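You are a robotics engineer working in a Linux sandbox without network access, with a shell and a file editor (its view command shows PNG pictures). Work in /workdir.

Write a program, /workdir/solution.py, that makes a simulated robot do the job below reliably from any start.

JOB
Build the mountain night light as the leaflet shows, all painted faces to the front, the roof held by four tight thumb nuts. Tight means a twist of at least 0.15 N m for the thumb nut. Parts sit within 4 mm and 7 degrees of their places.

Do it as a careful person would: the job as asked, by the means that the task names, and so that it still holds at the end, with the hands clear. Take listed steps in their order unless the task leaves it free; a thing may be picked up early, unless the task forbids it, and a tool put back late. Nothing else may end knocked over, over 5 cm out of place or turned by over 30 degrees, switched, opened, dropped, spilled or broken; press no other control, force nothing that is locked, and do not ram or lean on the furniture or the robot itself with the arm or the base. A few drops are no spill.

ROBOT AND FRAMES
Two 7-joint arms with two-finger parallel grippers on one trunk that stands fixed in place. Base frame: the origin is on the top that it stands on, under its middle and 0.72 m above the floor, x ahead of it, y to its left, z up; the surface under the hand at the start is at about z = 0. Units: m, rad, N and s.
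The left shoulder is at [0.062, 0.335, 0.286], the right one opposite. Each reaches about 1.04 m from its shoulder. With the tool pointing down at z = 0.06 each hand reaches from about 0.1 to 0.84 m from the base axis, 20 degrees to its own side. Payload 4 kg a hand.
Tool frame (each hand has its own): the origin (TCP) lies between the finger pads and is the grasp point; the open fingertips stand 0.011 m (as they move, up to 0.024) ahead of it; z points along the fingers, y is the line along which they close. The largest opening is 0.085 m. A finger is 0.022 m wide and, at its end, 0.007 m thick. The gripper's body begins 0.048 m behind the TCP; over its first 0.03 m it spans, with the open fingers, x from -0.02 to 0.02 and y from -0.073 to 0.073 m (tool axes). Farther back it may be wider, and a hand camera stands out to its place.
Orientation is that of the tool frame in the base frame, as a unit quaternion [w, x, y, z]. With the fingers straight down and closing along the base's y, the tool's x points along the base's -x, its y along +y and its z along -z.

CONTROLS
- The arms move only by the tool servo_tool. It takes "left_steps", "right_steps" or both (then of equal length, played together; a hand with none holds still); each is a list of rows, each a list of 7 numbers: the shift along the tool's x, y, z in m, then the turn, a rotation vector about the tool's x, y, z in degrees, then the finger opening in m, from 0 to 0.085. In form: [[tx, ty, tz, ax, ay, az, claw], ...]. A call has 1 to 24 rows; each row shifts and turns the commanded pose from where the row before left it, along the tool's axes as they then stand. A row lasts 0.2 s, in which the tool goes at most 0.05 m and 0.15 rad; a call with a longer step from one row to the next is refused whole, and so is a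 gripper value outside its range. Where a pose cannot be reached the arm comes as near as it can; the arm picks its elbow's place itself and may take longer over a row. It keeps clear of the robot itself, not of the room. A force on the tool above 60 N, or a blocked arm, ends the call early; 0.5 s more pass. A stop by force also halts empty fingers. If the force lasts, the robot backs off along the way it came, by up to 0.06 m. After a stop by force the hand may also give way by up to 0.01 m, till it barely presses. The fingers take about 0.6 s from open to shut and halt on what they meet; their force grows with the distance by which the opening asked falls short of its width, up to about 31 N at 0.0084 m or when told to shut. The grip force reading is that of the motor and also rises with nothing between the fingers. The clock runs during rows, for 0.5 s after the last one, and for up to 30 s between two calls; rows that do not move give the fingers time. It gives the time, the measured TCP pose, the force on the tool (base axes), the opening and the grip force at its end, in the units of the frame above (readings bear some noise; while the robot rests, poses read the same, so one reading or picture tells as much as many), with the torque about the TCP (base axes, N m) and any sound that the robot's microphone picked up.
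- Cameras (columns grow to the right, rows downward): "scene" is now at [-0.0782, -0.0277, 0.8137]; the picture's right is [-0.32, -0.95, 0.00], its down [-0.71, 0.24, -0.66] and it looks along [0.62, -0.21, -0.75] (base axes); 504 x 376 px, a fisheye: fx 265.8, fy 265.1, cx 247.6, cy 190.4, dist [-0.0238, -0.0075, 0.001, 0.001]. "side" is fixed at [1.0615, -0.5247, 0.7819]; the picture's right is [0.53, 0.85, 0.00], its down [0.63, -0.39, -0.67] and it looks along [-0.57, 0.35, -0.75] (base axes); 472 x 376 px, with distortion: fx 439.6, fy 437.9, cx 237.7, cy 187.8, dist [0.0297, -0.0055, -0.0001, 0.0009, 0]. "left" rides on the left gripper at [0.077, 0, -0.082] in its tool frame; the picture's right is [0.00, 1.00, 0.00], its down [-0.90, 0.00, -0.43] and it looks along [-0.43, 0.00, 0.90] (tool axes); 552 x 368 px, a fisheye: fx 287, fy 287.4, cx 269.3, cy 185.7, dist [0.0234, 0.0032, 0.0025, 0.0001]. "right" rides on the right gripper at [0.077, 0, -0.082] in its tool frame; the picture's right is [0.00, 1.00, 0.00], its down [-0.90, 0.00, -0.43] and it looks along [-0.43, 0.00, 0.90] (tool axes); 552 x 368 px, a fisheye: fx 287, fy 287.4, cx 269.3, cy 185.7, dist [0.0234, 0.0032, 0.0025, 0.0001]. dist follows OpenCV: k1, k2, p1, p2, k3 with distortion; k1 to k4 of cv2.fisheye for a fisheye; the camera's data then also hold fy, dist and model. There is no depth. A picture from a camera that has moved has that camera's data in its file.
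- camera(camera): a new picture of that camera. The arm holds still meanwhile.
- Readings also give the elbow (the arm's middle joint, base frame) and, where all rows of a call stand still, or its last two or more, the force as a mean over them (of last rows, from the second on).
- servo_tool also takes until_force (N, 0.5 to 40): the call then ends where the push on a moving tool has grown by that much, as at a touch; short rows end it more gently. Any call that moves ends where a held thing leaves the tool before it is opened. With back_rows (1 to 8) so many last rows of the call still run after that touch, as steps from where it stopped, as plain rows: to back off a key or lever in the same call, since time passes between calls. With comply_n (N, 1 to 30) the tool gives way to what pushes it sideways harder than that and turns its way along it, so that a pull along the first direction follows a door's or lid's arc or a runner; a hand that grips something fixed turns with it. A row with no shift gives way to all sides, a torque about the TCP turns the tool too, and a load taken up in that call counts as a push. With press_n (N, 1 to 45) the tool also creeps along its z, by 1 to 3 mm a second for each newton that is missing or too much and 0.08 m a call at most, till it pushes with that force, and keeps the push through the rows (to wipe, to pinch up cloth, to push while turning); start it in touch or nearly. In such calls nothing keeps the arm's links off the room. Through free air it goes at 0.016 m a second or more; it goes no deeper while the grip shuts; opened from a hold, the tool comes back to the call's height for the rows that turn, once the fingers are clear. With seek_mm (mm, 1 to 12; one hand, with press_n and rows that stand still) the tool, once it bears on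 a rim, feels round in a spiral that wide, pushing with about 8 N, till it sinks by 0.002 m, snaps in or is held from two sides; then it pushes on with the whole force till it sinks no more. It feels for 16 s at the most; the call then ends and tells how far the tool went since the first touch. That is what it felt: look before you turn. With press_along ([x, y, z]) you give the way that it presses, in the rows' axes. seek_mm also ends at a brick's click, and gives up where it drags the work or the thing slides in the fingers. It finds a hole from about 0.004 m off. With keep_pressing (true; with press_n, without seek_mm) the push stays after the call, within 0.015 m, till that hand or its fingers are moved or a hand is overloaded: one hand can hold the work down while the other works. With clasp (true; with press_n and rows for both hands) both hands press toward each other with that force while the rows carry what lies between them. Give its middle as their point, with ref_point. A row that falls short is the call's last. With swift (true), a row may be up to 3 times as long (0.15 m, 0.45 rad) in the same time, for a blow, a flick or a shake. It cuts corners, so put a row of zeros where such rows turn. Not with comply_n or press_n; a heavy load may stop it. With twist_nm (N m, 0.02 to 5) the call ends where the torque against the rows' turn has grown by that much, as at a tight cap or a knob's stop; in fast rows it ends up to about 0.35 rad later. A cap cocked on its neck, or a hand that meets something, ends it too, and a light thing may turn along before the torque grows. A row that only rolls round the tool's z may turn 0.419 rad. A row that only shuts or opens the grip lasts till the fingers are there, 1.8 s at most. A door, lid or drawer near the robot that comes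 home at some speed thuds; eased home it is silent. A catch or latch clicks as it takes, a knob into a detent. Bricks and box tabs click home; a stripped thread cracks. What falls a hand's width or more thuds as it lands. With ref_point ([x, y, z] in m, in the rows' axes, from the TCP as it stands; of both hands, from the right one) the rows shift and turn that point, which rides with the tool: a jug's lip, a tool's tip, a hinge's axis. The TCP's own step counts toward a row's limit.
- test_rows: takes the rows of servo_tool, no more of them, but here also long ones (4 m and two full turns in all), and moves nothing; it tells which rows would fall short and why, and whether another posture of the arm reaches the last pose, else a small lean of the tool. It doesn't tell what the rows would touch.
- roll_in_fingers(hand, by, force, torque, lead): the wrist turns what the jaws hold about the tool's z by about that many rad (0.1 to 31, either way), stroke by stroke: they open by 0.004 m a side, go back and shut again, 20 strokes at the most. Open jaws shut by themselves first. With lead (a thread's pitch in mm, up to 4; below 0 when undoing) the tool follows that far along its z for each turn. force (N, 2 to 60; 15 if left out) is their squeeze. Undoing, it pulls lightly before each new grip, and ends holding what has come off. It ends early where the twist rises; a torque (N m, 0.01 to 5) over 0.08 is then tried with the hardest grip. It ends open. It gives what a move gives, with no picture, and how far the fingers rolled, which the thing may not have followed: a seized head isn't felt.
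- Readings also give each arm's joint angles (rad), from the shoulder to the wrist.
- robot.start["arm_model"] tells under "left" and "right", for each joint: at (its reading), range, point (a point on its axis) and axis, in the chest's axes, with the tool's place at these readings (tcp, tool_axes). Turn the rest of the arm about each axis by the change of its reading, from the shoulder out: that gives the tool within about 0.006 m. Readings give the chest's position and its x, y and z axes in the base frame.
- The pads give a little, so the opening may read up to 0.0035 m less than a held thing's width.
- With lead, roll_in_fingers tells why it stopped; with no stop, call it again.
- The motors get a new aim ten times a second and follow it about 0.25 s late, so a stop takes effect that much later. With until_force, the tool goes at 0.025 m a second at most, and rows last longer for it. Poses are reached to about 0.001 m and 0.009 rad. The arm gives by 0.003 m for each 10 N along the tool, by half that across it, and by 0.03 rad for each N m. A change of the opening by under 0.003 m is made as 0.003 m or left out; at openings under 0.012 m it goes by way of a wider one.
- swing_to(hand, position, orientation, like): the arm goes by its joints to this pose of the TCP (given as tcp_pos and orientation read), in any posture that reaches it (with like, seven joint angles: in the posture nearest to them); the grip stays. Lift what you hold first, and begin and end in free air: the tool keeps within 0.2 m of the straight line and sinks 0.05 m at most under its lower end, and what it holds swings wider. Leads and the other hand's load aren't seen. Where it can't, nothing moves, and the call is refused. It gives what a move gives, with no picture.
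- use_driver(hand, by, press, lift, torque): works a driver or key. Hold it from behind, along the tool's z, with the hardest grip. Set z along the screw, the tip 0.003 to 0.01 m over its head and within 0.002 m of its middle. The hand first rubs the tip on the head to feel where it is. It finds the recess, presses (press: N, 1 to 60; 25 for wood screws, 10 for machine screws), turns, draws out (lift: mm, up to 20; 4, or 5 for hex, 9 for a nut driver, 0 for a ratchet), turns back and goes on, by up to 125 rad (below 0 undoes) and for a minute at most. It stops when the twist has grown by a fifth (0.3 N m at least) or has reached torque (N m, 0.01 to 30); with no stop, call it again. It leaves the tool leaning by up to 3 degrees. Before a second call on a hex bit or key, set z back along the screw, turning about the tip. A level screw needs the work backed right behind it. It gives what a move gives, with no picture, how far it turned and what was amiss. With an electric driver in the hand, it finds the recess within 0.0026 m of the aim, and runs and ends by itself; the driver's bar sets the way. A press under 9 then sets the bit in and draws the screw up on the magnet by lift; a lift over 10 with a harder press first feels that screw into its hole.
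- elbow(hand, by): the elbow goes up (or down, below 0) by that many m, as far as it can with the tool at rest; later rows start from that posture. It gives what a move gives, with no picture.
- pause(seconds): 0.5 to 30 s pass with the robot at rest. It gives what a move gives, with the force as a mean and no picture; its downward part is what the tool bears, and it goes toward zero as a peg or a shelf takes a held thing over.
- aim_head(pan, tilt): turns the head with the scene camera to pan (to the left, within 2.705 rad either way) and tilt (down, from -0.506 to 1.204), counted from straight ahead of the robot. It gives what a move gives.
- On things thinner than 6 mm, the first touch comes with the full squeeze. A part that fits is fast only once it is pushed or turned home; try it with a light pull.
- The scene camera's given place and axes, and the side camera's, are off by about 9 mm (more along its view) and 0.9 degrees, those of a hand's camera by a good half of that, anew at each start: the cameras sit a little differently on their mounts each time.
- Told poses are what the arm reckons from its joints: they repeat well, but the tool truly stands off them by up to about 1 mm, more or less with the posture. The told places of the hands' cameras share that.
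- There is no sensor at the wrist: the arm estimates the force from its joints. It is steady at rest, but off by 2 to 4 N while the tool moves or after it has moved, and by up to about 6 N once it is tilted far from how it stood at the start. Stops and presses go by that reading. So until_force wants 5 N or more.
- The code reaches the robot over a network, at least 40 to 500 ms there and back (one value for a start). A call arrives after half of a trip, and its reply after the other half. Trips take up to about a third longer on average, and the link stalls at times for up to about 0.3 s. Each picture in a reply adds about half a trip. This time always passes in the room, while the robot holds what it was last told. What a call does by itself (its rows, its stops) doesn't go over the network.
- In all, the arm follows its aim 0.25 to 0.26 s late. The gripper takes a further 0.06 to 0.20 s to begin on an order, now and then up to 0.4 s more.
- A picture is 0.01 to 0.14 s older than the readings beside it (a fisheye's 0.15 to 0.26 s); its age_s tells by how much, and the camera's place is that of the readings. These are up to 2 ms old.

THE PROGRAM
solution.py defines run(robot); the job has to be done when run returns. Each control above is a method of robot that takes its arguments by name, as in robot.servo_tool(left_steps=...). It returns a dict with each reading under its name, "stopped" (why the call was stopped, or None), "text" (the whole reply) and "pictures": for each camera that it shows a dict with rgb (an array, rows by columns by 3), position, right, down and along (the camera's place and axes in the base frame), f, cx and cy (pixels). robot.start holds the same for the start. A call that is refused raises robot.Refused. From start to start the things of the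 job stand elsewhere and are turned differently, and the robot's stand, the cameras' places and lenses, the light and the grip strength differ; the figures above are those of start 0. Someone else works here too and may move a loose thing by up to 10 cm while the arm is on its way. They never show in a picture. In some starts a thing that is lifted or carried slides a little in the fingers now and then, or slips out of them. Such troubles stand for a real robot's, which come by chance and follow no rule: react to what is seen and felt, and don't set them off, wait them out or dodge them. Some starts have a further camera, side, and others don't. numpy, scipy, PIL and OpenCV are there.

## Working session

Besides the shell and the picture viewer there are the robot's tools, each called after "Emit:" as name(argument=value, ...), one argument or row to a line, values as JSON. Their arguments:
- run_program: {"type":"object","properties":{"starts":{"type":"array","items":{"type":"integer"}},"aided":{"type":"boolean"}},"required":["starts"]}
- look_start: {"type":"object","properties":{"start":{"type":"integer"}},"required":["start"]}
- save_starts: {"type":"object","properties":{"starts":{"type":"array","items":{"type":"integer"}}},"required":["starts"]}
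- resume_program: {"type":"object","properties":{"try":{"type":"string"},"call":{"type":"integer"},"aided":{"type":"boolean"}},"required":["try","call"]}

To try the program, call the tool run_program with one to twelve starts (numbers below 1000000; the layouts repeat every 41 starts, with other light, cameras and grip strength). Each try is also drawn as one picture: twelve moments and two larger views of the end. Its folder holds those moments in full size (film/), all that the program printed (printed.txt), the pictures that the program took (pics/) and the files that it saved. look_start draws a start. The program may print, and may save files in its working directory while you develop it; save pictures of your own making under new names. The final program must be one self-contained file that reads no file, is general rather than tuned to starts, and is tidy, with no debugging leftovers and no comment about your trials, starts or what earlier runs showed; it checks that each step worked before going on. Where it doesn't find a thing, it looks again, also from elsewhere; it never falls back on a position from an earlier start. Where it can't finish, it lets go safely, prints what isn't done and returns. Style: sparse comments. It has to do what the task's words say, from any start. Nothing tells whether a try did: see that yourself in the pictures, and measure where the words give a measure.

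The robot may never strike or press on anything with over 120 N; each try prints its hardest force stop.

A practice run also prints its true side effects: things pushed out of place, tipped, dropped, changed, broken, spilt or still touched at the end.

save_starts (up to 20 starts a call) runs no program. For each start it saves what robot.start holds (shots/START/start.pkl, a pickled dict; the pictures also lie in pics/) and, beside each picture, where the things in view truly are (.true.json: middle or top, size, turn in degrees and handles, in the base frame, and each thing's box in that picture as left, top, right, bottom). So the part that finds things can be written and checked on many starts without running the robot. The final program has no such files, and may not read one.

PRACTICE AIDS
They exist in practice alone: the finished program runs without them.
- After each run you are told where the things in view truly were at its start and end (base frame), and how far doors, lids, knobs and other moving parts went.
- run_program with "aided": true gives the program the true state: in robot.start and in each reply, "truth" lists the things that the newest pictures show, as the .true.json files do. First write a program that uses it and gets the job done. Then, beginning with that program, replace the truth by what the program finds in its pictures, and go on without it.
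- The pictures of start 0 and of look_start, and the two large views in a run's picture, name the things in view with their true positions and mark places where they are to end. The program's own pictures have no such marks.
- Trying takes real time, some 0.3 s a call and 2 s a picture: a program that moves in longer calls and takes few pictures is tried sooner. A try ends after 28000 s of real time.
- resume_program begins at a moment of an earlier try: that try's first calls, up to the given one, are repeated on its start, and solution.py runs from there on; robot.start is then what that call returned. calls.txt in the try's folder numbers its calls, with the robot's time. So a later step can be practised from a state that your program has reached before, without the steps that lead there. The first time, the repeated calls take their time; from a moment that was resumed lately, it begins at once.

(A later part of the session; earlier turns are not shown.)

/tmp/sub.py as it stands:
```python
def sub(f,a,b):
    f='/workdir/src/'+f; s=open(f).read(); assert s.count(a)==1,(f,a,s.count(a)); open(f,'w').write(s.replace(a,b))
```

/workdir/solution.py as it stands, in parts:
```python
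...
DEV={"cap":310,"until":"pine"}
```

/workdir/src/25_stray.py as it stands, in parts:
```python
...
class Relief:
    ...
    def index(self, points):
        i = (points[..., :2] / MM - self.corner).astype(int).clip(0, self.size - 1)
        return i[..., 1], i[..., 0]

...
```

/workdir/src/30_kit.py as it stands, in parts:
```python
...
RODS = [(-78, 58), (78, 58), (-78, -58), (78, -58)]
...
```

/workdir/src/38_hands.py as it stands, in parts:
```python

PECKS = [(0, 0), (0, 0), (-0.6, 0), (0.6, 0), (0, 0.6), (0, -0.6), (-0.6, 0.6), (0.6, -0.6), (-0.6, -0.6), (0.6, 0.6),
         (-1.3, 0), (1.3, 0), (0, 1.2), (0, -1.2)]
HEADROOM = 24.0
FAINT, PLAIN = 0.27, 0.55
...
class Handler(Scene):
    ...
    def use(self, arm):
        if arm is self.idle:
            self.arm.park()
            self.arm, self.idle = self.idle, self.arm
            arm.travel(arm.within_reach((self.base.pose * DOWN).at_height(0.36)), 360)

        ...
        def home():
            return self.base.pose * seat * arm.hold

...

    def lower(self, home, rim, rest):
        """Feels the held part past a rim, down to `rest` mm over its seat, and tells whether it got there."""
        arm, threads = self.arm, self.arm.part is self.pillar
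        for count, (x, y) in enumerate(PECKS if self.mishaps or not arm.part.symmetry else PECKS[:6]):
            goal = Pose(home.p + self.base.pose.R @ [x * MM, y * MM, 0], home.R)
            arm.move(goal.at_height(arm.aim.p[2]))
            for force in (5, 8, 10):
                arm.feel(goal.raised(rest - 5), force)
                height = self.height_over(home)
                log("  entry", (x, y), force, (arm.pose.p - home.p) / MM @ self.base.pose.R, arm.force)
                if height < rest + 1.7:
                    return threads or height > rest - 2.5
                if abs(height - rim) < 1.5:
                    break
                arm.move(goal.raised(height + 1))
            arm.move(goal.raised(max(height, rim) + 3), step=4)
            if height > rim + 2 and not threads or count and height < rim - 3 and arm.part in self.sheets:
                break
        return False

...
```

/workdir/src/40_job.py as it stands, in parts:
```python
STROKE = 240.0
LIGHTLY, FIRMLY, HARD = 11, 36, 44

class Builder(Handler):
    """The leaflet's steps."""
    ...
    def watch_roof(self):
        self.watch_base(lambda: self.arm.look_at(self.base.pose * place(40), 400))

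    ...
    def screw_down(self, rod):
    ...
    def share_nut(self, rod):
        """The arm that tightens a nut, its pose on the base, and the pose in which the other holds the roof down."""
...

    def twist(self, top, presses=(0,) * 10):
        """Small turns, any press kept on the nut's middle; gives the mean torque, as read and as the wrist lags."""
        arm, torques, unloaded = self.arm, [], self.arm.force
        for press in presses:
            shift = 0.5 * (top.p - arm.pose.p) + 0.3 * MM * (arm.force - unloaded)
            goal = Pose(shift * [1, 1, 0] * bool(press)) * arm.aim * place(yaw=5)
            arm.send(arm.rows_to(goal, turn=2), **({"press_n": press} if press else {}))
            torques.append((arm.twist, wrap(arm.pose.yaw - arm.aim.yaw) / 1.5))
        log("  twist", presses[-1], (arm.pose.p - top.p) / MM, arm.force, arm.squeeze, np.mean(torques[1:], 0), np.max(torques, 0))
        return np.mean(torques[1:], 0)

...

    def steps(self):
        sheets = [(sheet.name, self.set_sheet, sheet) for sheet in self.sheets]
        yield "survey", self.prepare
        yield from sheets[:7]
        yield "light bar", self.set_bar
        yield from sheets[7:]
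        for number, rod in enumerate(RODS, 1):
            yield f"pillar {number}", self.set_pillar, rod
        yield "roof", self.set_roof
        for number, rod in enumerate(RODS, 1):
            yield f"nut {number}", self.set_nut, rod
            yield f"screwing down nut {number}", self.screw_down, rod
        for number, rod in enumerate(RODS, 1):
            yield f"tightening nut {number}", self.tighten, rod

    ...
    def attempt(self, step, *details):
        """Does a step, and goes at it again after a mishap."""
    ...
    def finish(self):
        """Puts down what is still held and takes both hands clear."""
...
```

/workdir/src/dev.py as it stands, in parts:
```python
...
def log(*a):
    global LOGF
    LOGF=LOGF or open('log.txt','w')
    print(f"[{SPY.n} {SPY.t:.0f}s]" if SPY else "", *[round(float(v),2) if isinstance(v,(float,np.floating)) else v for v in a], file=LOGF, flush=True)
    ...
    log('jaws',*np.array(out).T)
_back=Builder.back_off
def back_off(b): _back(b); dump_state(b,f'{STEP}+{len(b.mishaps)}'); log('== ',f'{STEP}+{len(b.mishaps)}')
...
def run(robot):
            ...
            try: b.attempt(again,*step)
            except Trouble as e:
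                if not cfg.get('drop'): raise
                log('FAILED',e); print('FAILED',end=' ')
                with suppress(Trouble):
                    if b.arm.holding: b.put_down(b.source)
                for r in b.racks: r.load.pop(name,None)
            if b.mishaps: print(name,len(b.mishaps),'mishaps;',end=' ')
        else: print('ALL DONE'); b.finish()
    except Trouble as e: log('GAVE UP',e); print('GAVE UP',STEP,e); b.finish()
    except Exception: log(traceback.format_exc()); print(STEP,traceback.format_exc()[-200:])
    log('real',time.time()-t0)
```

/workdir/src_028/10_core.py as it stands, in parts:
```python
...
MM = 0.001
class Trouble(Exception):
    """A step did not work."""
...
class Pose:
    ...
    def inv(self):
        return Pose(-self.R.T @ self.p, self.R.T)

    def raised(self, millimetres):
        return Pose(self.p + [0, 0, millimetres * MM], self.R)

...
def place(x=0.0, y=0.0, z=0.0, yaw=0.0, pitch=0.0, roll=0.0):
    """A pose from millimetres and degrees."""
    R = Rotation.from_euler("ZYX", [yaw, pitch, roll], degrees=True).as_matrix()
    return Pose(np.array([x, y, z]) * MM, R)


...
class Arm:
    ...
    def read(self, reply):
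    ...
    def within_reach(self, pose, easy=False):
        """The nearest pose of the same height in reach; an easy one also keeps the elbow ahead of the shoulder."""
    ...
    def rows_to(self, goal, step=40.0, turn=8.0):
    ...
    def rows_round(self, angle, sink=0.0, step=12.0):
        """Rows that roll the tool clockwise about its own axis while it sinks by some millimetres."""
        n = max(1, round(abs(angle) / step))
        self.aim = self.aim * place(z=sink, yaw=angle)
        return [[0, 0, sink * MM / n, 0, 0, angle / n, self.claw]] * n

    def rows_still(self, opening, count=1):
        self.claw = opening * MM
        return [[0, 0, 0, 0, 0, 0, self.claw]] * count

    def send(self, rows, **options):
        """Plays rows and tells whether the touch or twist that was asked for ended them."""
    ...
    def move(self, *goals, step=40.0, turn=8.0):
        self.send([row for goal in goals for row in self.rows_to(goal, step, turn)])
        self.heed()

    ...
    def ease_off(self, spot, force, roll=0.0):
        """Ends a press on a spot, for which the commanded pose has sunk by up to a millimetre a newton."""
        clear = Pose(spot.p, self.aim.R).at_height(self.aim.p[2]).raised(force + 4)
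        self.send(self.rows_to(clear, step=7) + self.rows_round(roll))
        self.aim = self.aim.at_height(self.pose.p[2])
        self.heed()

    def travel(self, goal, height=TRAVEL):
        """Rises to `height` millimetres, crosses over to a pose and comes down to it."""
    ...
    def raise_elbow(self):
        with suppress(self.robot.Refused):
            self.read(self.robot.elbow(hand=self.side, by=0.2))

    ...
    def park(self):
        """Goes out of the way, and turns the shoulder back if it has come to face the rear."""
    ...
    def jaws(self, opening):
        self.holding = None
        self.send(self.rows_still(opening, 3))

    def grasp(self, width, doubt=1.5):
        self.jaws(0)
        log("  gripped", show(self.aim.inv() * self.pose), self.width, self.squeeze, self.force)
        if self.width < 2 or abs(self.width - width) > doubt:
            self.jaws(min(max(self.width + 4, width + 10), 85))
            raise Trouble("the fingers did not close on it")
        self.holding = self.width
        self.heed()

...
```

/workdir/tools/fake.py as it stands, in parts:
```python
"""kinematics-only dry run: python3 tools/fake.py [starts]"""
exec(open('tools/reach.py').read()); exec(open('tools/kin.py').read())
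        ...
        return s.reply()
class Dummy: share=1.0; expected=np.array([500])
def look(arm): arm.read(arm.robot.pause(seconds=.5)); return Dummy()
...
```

```bash
cd /workdir; python3 - <<'E'
exec(open('/tmp/sub.py').read())
sub('38_hands.py','''PECKS = [(0, 0), (0, 0), (-0.6, 0), (0.6, 0), (0, 0.6), (0, -0.6), (-0.6, 0.6), (0.6, -0.6), (-0.6, -0.6), (0.6, 0.6),
         (-1.3, 0), (1.3, 0), (0, 1.2), (0, -1.2)]
''','''NEAR_PECKS = [(0, 0, 0), (0, 0, 0), (-0.6, 0, 0), (0.6, 0, 0), (0, 0.6, 0), (0, -0.6, 0)]
FAR_PECKS = [(0, 0, 0.5), (0, 0, -0.5), (-0.7, 0.5, 0.3), (0.7, -0.5, 0.3), (-0.7, -0.5, -0.3), (0.7, 0.5, -0.3),
             (-1.3, 0, 0), (1.3, 0, 0), (0, 1.2, 0), (0, -1.2, 0)]
''')
sub('38_hands.py','''    def lower(self, home, rim, rest):
''','''    def pecks(self):
        """The shifts and turns with which the held part is tried on its seat; they spread after each mishap."""
        if len(self.mishaps) > 1:
            return NEAR_PECKS[:2] + list(self.random.normal(0, (1.1, 0.6, 0.4), (16, 3)))
        return NEAR_PECKS + (FAR_PECKS if self.mishaps or not self.arm.part.symmetry else [])

    def lower(self, home, rim, rest):
''')
sub('38_hands.py','''        arm, threads = self.arm, self.arm.part is self.pillar
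        for count, (x, y) in enumerate(PECKS if self.mishaps or not arm.part.symmetry else PECKS[:6]):
            goal = Pose(home.p + self.base.pose.R @ [x * MM, y * MM, 0], home.R)
''','''        arm, threads, thin = self.arm, self.arm.part is self.pillar, self.arm.part in self.sheets
        for count, (x, y, yaw) in enumerate(self.pecks()):
            goal = home * arm.hold.inv() * place(x, y, 0, yaw) * arm.hold
''')
sub('38_hands.py','return threads or height > rest - 2.5','return threads or height > (0 if thin else rest) - 2.5')
sub('38_hands.py','count and height < rim - 3 and arm.part in self.sheets:','count and height < rim - 3 and thin:')
sub('10_core.py','''    def grasp(self''','''    def shed(self, opening):
        """Opens the jaws and gives the torque that they let go of; its reading is steady only while the arm rests."""
        loaded = self.twist
        self.jaws(opening)
        return loaded - self.twist

    def grasp(self''')
s=open('src/40_job.py').read()
a=s.index('    def twist(self'); b=s.index('    def steps(self')
s=s[:a]+'''    def wind(self, angle, back):
        """Turns a nut with the hardest grip and gives the torque at the end."""
        arm = self.arm
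        arm.jaws(0)
        arm.send(arm.rows_round(angle, step=2))
        log("  wound", angle, arm.width, arm.squeeze, arm.force, arm.twist)
        torque = arm.shed(30)
        log("  shed", torque, arm.force)
        arm.send(arm.rows_round(-back))
        return torque

    def bear_down(self, top):
        """Turns a nut with the fingertips pressed ever harder on its middle, and gives the torque at the end."""
        arm, torque = self.arm, 0.0
        arm.jaws(8)
        unloaded = arm.force
        with suppress(Trouble):  # an outstretched arm cannot press this hard
            for presses, opening in (((LIGHTLY, 22, 33, 38, 38, 38), 12), ((HARD,) * 3, 15)):
                for press in presses:
                    shift = 0.5 * (top.p - arm.pose.p) + 0.3 * MM * (arm.force - unloaded)
                    arm.send(arm.rows_to(Pose(shift * [1, 1, 0]) * arm.aim * place(yaw=5), turn=2), press_n=press)
                log("  pressed", press, (arm.pose.p - top.p) / MM, arm.force, arm.width, arm.twist)
                shed = arm.shed(opening)
                log("  shed", shed, arm.force, arm.width)
                torque = max(torque, shed)
        arm.ease_off(top, HARD)
        return torque

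    def turn_tight(self, top):
        self.arm.move(top.raised(-9), step=4)
        torques = [self.wind(angle, 19) for angle in (50, 15, 15, 15, 15, 15, 15)]
        self.arm.move(top.raised(4))
        log("SWEEP", np.array(torques), self.bear_down(top))
        return 1.0

    def tighten(self, rod):
        """Turns a nut tight while the other hand holds the work down."""
        if self.mishaps:
            self.screw_down(rod)
        arm, top, press = self.share_nut(rod)
        self.use(arm)
        self.watch_roof()
        helper, top, press = self.idle, self.base.pose * top, self.base.pose * press
        arm.claw, helper.claw = 32 * MM, 0.0
        arm.travel(top.raised(8))
        arm.raise_elbow()
        away = helper.within_reach(press * place(z=-120))
        helper.travel(away, 330)
        helper.move(press.raised(8))
        helper.send(helper.rows_still(0, 10), press_n=LIGHTLY, press_along=(-press.R[2]).tolist(), keep_pressing=True)
        log("  held", helper.side, (helper.pose.p - press.p) / MM, helper.force)
        torque = self.turn_tight(top)
        helper.ease_off(press, LIGHTLY)
        helper.move(away)
        helper.park()
        if torque < TIGHT:
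            raise Trouble("the nut does not come tight")

'''+s[b:]
s=s.replace('LIGHTLY, FIRMLY, HARD = 11, 36, 44','LIGHTLY, HARD = 11, 44\nTIGHT = 0.15')
open('src/40_job.py','w').write(s)
sub('dev.py','''_back=Builder.back_off''','''def undo(b,top):
    b.arm.move((top*place(yaw=50)).raised(-9),step=4)
    log('UNDO',np.array([b.wind(-a,-a+3) for a in (3,5,5,8,8,8,8,12,12,15,15)])); b.arm.move(top.raised(4)); return 1
def undo_test(b):
    Builder.turn_tight=undo
    for k in DEV['undo']: log('== undo',k); b.attempt(b.tighten,RODS[k-1])
_back=Builder.back_off''')
sub('dev.py',"else: print('ALL DONE'); b.finish()","else: print('ALL DONE'); cfg.get('undo') and undo_test(b); b.finish()")
s=open('tools/fake.py').read()
s=s.replace("class Dummy: share=1.0; expected=np.array([500])","class Dummy: share=1.0; expected=good=np.array([500])")
open('tools/fake.py','w').write(s)
E
tools/build.sh '{"cap":1750,"undo":[1,4],"only":["survey","pillar","roof","nut","screwing","tightening"],"per":{"40":{"only":null,"until":"left screen","cap":1500}}}'; timeout 300 python3 tools/fake.py 3 2>&1 | cut -c1-300
```

```text
1878 solution.py
3 40 left 1158 {'jump': (17, 'pillar 2'), 'swivel': (65, 'survey'), 'j6': (104, 'tightening nut 1'), '-j6': (-8, 'tightening nut 2'), '-j2': (11, 'tightening nut 2'), 'flip': ('right', 'tightening nut 2')}
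```

Emit:
run_program(
  starts=[32,66,64,62,40],
  aided=true,
)

```text
start 32: the program crashed; ended at 0 s after 0 calls; force stops 0; side effects: none; picture: runs/031_start32/film.png
truly, at the start (base frame, m): night light base middle [0.471, -0.003, 0.079], turned 43.0 degrees; title plate middle [0.379, -0.255, 0.022], turned 43.0 degrees; tent figure middle [0.558, -0.095, 0.029], turned 43.0 degrees; pine figure middle [0.516, -0.135, 0.035], turned 43.0 degrees; cabin figure middle [0.602, -0.054, 0.03], turned 43.0 degrees; forest panel middle [0.354, -0.228, 0.037], turned 43.0 degrees; hill panel middle [0.328, -0.201, 0.042], turned 43.0 degrees; mountain panel middle [0.303, -0.174, 0.054], turned 43.0 degrees; sky panel middle [0.278, -0.147, 0.063], turned 43.0 degrees; side screen middle [0.251, -0.119, 0.063], turned 43.0 degrees; side screen middle [0.224, -0.091, 0.063], turned 43.0 degrees; light bar middle [0.392, 0.081, 0.021], turned 43.0 degrees; night light roof middle [0.592, 0.19, 0.034], turned 43.0 degrees; corner pillar middle [0.619, 0.059, 0.058], turned 43.0 degrees; corner pillar middle [0.654, 0.092, 0.058], turned 43.0 degrees; corner pillar middle [0.689, 0.125, 0.058], turned 43.0 degrees
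truly, at the end (base frame, m): night light base middle [0.471, -0.003, 0.079], turned 43.0 degrees; title plate middle [0.379, -0.255, 0.022], turned 43.0 degrees; tent figure middle [0.558, -0.095, 0.029], turned 43.0 degrees; pine figure middle [0.516, -0.135, 0.035], turned 43.0 degrees; cabin figure middle [0.602, -0.054, 0.03], turned 43.0 degrees; forest panel middle [0.354, -0.228, 0.037], turned 43.0 degrees; hill panel middle [0.328, -0.201, 0.042], turned 43.0 degrees; mountain panel middle [0.303, -0.174, 0.054], turned 43.0 degrees; sky panel middle [0.278, -0.147, 0.063], turned 43.0 degrees; side screen middle [0.251, -0.119, 0.063], turned 43.0 degrees; side screen middle [0.224, -0.091, 0.063], turned 43.0 degrees; light bar middle [0.392, 0.081, 0.021], turned 43.0 degrees; night light roof middle [0.592, 0.19, 0.034], turned 43.0 degrees; corner pillar middle [0.619, 0.059, 0.058], turned 43.0 degrees; corner pillar middle [0.654, 0.092, 0.058], turned 43.0 degrees; corner pillar middle [0.689, 0.125, 0.058], turned 43.0 degrees
Traceback (most recent call last):
  File "solution.py", line 1878, in <module>
    DEV={"cap":1750,"undo":[1,4],"only":["survey","pillar","roof","nut","screwing","tightening"],"per":{"40":{"only":null,"until":"left screen","cap":1500}}}
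                                                                                                                     ^^^^
NameError: name 'null' is not defined

start 66: the program crashed; ended at 0 s after 0 calls; force stops 0; side effects: none; picture: runs/031_start66/film.png
truly, at the start (base frame, m): night light base middle [0.449, -0.032, 0.079], turned 42.0 degrees; title plate middle [0.349, -0.281, 0.022], turned 42.0 degrees; tent figure middle [0.533, -0.127, 0.029], turned 42.0 degrees; pine figure middle [0.49, -0.165, 0.035], turned 42.0 degrees; cabin figure middle [0.578, -0.087, 0.03], turned 42.0 degrees; forest panel middle [0.325, -0.253, 0.037], turned 42.0 degrees; hill panel middle [0.3, -0.226, 0.042], turned 42.0 degrees; mountain panel middle [0.275, -0.198, 0.054], turned 42.0 degrees; sky panel middle [0.251, -0.17, 0.063], turned 42.0 degrees; side screen middle [0.225, -0.141, 0.063], turned 42.0 degrees; side screen middle [0.199, -0.112, 0.063], turned 42.0 degrees; light bar middle [0.372, 0.054, 0.021], turned 42.0 degrees; night light roof middle [0.575, 0.157, 0.034], turned 42.0 degrees; corner pillar middle [0.599, 0.026, 0.058], turned 42.0 degrees; corner pillar middle [0.634, 0.057, 0.058], turned 42.0 degrees; corner pillar middle [0.67, 0.089, 0.058], turned 42.0 degrees
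truly, at the end (base frame, m): night light base middle [0.449, -0.032, 0.079], turned 42.0 degrees; title plate middle [0.349, -0.281, 0.022], turned 42.0 degrees; tent figure middle [0.533, -0.127, 0.029], turned 42.0 degrees; pine figure middle [0.49, -0.165, 0.035], turned 42.0 degrees; cabin figure middle [0.578, -0.087, 0.03], turned 42.0 degrees; forest panel middle [0.325, -0.253, 0.037], turned 42.0 degrees; hill panel middle [0.3, -0.226, 0.042], turned 42.0 degrees; mountain panel middle [0.275, -0.198, 0.054], turned 42.0 degrees; sky panel middle [0.251, -0.17, 0.063], turned 42.0 degrees; side screen middle [0.225, -0.141, 0.063], turned 42.0 degrees; side screen middle [0.199, -0.112, 0.063], turned 42.0 degrees; light bar middle [0.372, 0.054, 0.021], turned 42.0 degrees; night light roof middle [0.575, 0.157, 0.034], turned 42.0 degrees; corner pillar middle [0.599, 0.026, 0.058], turned 42.0 degrees; corner pillar middle [0.634, 0.057, 0.058], turned 42.0 degrees; corner pillar middle [0.67, 0.089, 0.058], turned 42.0 degrees
Traceback (most recent call last):
  File "solution.py", line 1878, in <module>
    DEV={"cap":1750,"undo":[1,4],"only":["survey","pillar","roof","nut","screwing","tightening"],"per":{"40":{"only":null,"until":"left screen","cap":1500}}}
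                                                                                                                     ^^^^
NameError: name 'null' is not defined

start 64: the program crashed; ended at 0 s after 0 calls; force stops 0; side effects: none; picture: runs/031_start64/film.png
truly, at the start (base frame, m): night light base middle [0.477, -0.2, 0.079], turned 0.0 degrees; title plate middle [0.238, -0.321, 0.022], turned 0.0 degrees; tent figure middle [0.478, -0.327, 0.029], turned 0.0 degrees; pine figure middle [0.42, -0.327, 0.035], turned 0.0 degrees; cabin figure middle [0.538, -0.326, 0.03], turned 0.0 degrees; forest panel middle [0.238, -0.284, 0.037], turned 0.0 degrees; hill panel middle [0.238, -0.247, 0.042], turned 0.0 degrees; mountain panel middle [0.238, -0.21, 0.054], turned 0.0 degrees; sky panel middle [0.237, -0.173, 0.063], turned 0.0 degrees; side screen middle [0.237, -0.134, 0.063], turned 0.0 degrees; side screen middle [0.237, -0.095, 0.063], turned 0.0 degrees; light bar middle [0.477, -0.085, 0.021], turned 0.0 degrees; night light roof middle [0.697, -0.141, 0.034], turned 0.0 degrees; corner pillar middle [0.628, -0.256, 0.058], turned 0.0 degrees; corner pillar middle [0.676, -0.255, 0.058], turned 0.0 degrees; corner pillar middle [0.724, -0.255, 0.058], turned 0.0 degrees
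truly, at the end (base frame, m): night light base middle [0.477, -0.2, 0.079], turned 0.0 degrees; title plate middle [0.238, -0.321, 0.022], turned 0.0 degrees; tent figure middle [0.478, -0.327, 0.029], turned 0.0 degrees; pine figure middle [0.42, -0.327, 0.035], turned 0.0 degrees; cabin figure middle [0.538, -0.326, 0.03], turned 0.0 degrees; forest panel middle [0.238, -0.284, 0.037], turned 0.0 degrees; hill panel middle [0.238, -0.247, 0.042], turned 0.0 degrees; mountain panel middle [0.238, -0.21, 0.054], turned 0.0 degrees; sky panel middle [0.237, -0.173, 0.063], turned 0.0 degrees; side screen middle [0.237, -0.134, 0.063], turned 0.0 degrees; side screen middle [0.237, -0.095, 0.063], turned 0.0 degrees; light bar middle [0.477, -0.085, 0.021], turned 0.0 degrees; night light roof middle [0.697, -0.141, 0.034], turned 0.0 degrees; corner pillar middle [0.628, -0.256, 0.058], turned 0.0 degrees; corner pillar middle [0.676, -0.255, 0.058], turned 0.0 degrees; corner pillar middle [0.724, -0.255, 0.058], turned 0.0 degrees
Traceback (most recent call last):
  File "solution.py", line 1878, in <module>
    DEV={"cap":1750,"undo":[1,4],"only":["survey","pillar","roof","nut","screwing","tightening"],"per":{"40":{"only":null,"until":"left screen","cap":1500}}}
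                                                                                                                     ^^^^
NameError: name 'null' is not defined

start 62: the program crashed; ended at 0 s after 0 calls; force stops 0; side effects: none; picture: runs/031_start62/film.png
truly, at the start (base frame, m): night light base middle [0.458, -0.16, 0.079], turned 6.0 degrees; title plate middle [0.231, -0.304, 0.022], turned 6.0 degrees; tent figure middle [0.471, -0.286, 0.029], turned 6.0 degrees; pine figure middle [0.413, -0.292, 0.035], turned 6.0 degrees; cabin figure middle [0.53, -0.28, 0.03], turned 6.0 degrees; forest panel middle [0.228, -0.267, 0.037], turned 6.0 degrees; hill panel middle [0.224, -0.23, 0.042], turned 6.0 degrees; mountain panel middle [0.22, -0.193, 0.054], turned 6.0 degrees; sky panel middle [0.216, -0.157, 0.063], turned 6.0 degrees; side screen middle [0.212, -0.118, 0.063], turned 6.0 degrees; side screen middle [0.208, -0.079, 0.063], turned 6.0 degrees; light bar middle [0.446, -0.045, 0.021], turned 6.0 degrees; night light roof middle [0.671, -0.08, 0.034], turned 6.0 degrees; corner pillar middle [0.613, -0.201, 0.058], turned 6.0 degrees; corner pillar middle [0.661, -0.196, 0.058], turned 6.0 degrees; corner pillar middle [0.708, -0.191, 0.058], turned 6.0 degrees
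truly, at the end (base frame, m): night light base middle [0.458, -0.16, 0.079], turned 6.0 degrees; title plate middle [0.231, -0.304, 0.022], turned 6.0 degrees; tent figure middle [0.471, -0.286, 0.029], turned 6.0 degrees; pine figure middle [0.413, -0.292, 0.035], turned 6.0 degrees; cabin figure middle [0.53, -0.28, 0.03], turned 6.0 degrees; forest panel middle [0.228, -0.267, 0.037], turned 6.0 degrees; hill panel middle [0.224, -0.23, 0.042], turned 6.0 degrees; mountain panel middle [0.22, -0.193, 0.054], turned 6.0 degrees; sky panel middle [0.216, -0.157, 0.063], turned 6.0 degrees; side screen middle [0.212, -0.118, 0.063], turned 6.0 degrees; side screen middle [0.208, -0.079, 0.063], turned 6.0 degrees; light bar middle [0.446, -0.045, 0.021], turned 6.0 degrees; night light roof middle [0.671, -0.08, 0.034], turned 6.0 degrees; corner pillar middle [0.613, -0.201, 0.058], turned 6.0 degrees; corner pillar middle [0.661, -0.196, 0.058], turned 6.0 degrees; corner pillar middle [0.708, -0.191, 0.058], turned 6.0 degrees
Traceback (most recent call last):
  File "solution.py", line 1878, in <module>
    DEV={"cap":1750,"undo":[1,4],"only":["survey","pillar","roof","nut","screwing","tightening"],"per":{"40":{"only":null,"until":"left screen","cap":1500}}}
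                                                                                                                     ^^^^
NameError: name 'null' is not defined

start 40: the program crashed; ended at 0 s after 0 calls; force stops 0; side effects: none; picture: runs/031_start40/film.png
truly, at the start (base frame, m): night light base middle [0.475, -0.141, 0.079], turned 4.0 degrees; title plate middle [0.244, -0.277, 0.022], turned 4.0 degrees; tent figure middle [0.484, -0.267, 0.029], turned 4.0 degrees; pine figure middle [0.426, -0.271, 0.035], turned 4.0 degrees; cabin figure middle [0.544, -0.263, 0.03], turned 4.0 degrees; forest panel middle [0.242, -0.24, 0.037], turned 4.0 degrees; hill panel middle [0.239, -0.203, 0.042], turned 4.0 degrees; mountain panel middle [0.237, -0.166, 0.054], turned 4.0 degrees; sky panel middle [0.234, -0.129, 0.063], turned 4.0 degrees; side screen middle [0.231, -0.09, 0.063], turned 4.0 degrees; side screen middle [0.229, -0.051, 0.063], turned 4.0 degrees; light bar middle [0.468, -0.026, 0.021], turned 4.0 degrees; night light roof middle [0.691, -0.069, 0.034], turned 4.0 degrees; corner pillar middle [0.629, -0.187, 0.058], turned 4.0 degrees; corner pillar middle [0.677, -0.184, 0.058], turned 4.0 degrees; corner pillar middle [0.725, -0.181, 0.058], turned 4.0 degrees
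truly, at the end (base frame, m): night light base middle [0.475, -0.141, 0.079], turned 4.0 degrees; title plate middle [0.244, -0.277, 0.022], turned 4.0 degrees; tent figure middle [0.484, -0.267, 0.029], turned 4.0 degrees; pine figure middle [0.426, -0.271, 0.035], turned 4.0 degrees; cabin figure middle [0.544, -0.263, 0.03], turned 4.0 degrees; forest panel middle [0.242, -0.24, 0.037], turned 4.0 degrees; hill panel middle [0.239, -0.203, 0.042], turned 4.0 degrees; mountain panel middle [0.237, -0.166, 0.054], turned 4.0 degrees; sky panel middle [0.234, -0.129, 0.063], turned 4.0 degrees; side screen middle [0.231, -0.09, 0.063], turned 4.0 degrees; side screen middle [0.229, -0.051, 0.063], turned 4.0 degrees; light bar middle [0.468, -0.026, 0.021], turned 4.0 degrees; night light roof middle [0.691, -0.069, 0.034], turned 4.0 degrees; corner pillar middle [0.629, -0.187, 0.058], turned 4.0 degrees; corner pillar middle [0.677, -0.184, 0.058], turned 4.0 degrees; corner pillar middle [0.725, -0.181, 0.058], turned 4.0 degrees
Traceback (most recent call last):
  File "solution.py", line 1878, in <module>
    DEV={"cap":1750,"undo":[1,4],"only":["survey","pillar","roof","nut","screwing","tightening"],"per":{"40":{"only":null,"until":"left screen","cap":1500}}}
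                                                                                                                     ^^^^
NameError: name 'null' is not defined
```

```bash
cd /workdir; for s in 32 66 64 62; do echo $s; grep "SWEEP\|UNDO\|TROUBLE" runs/031_start$s/log.txt | cut -c1-160; done; grep "==\|entry\|in hand\|TROUBLE\|chose" runs/031_start40/log.txt | cut -c1-130 | head -90
```

```text
32
66
64
62grep: runs/031_start32/log.txt: No such file or directory
grep: runs/031_start66/log.txt: No such file or directory
grep: runs/031_start64/log.txt: No such file or directory
grep: runs/031_start62/log.txt: No such file or directory
grep: runs/031_start40/log.txt: No such file or directory
```

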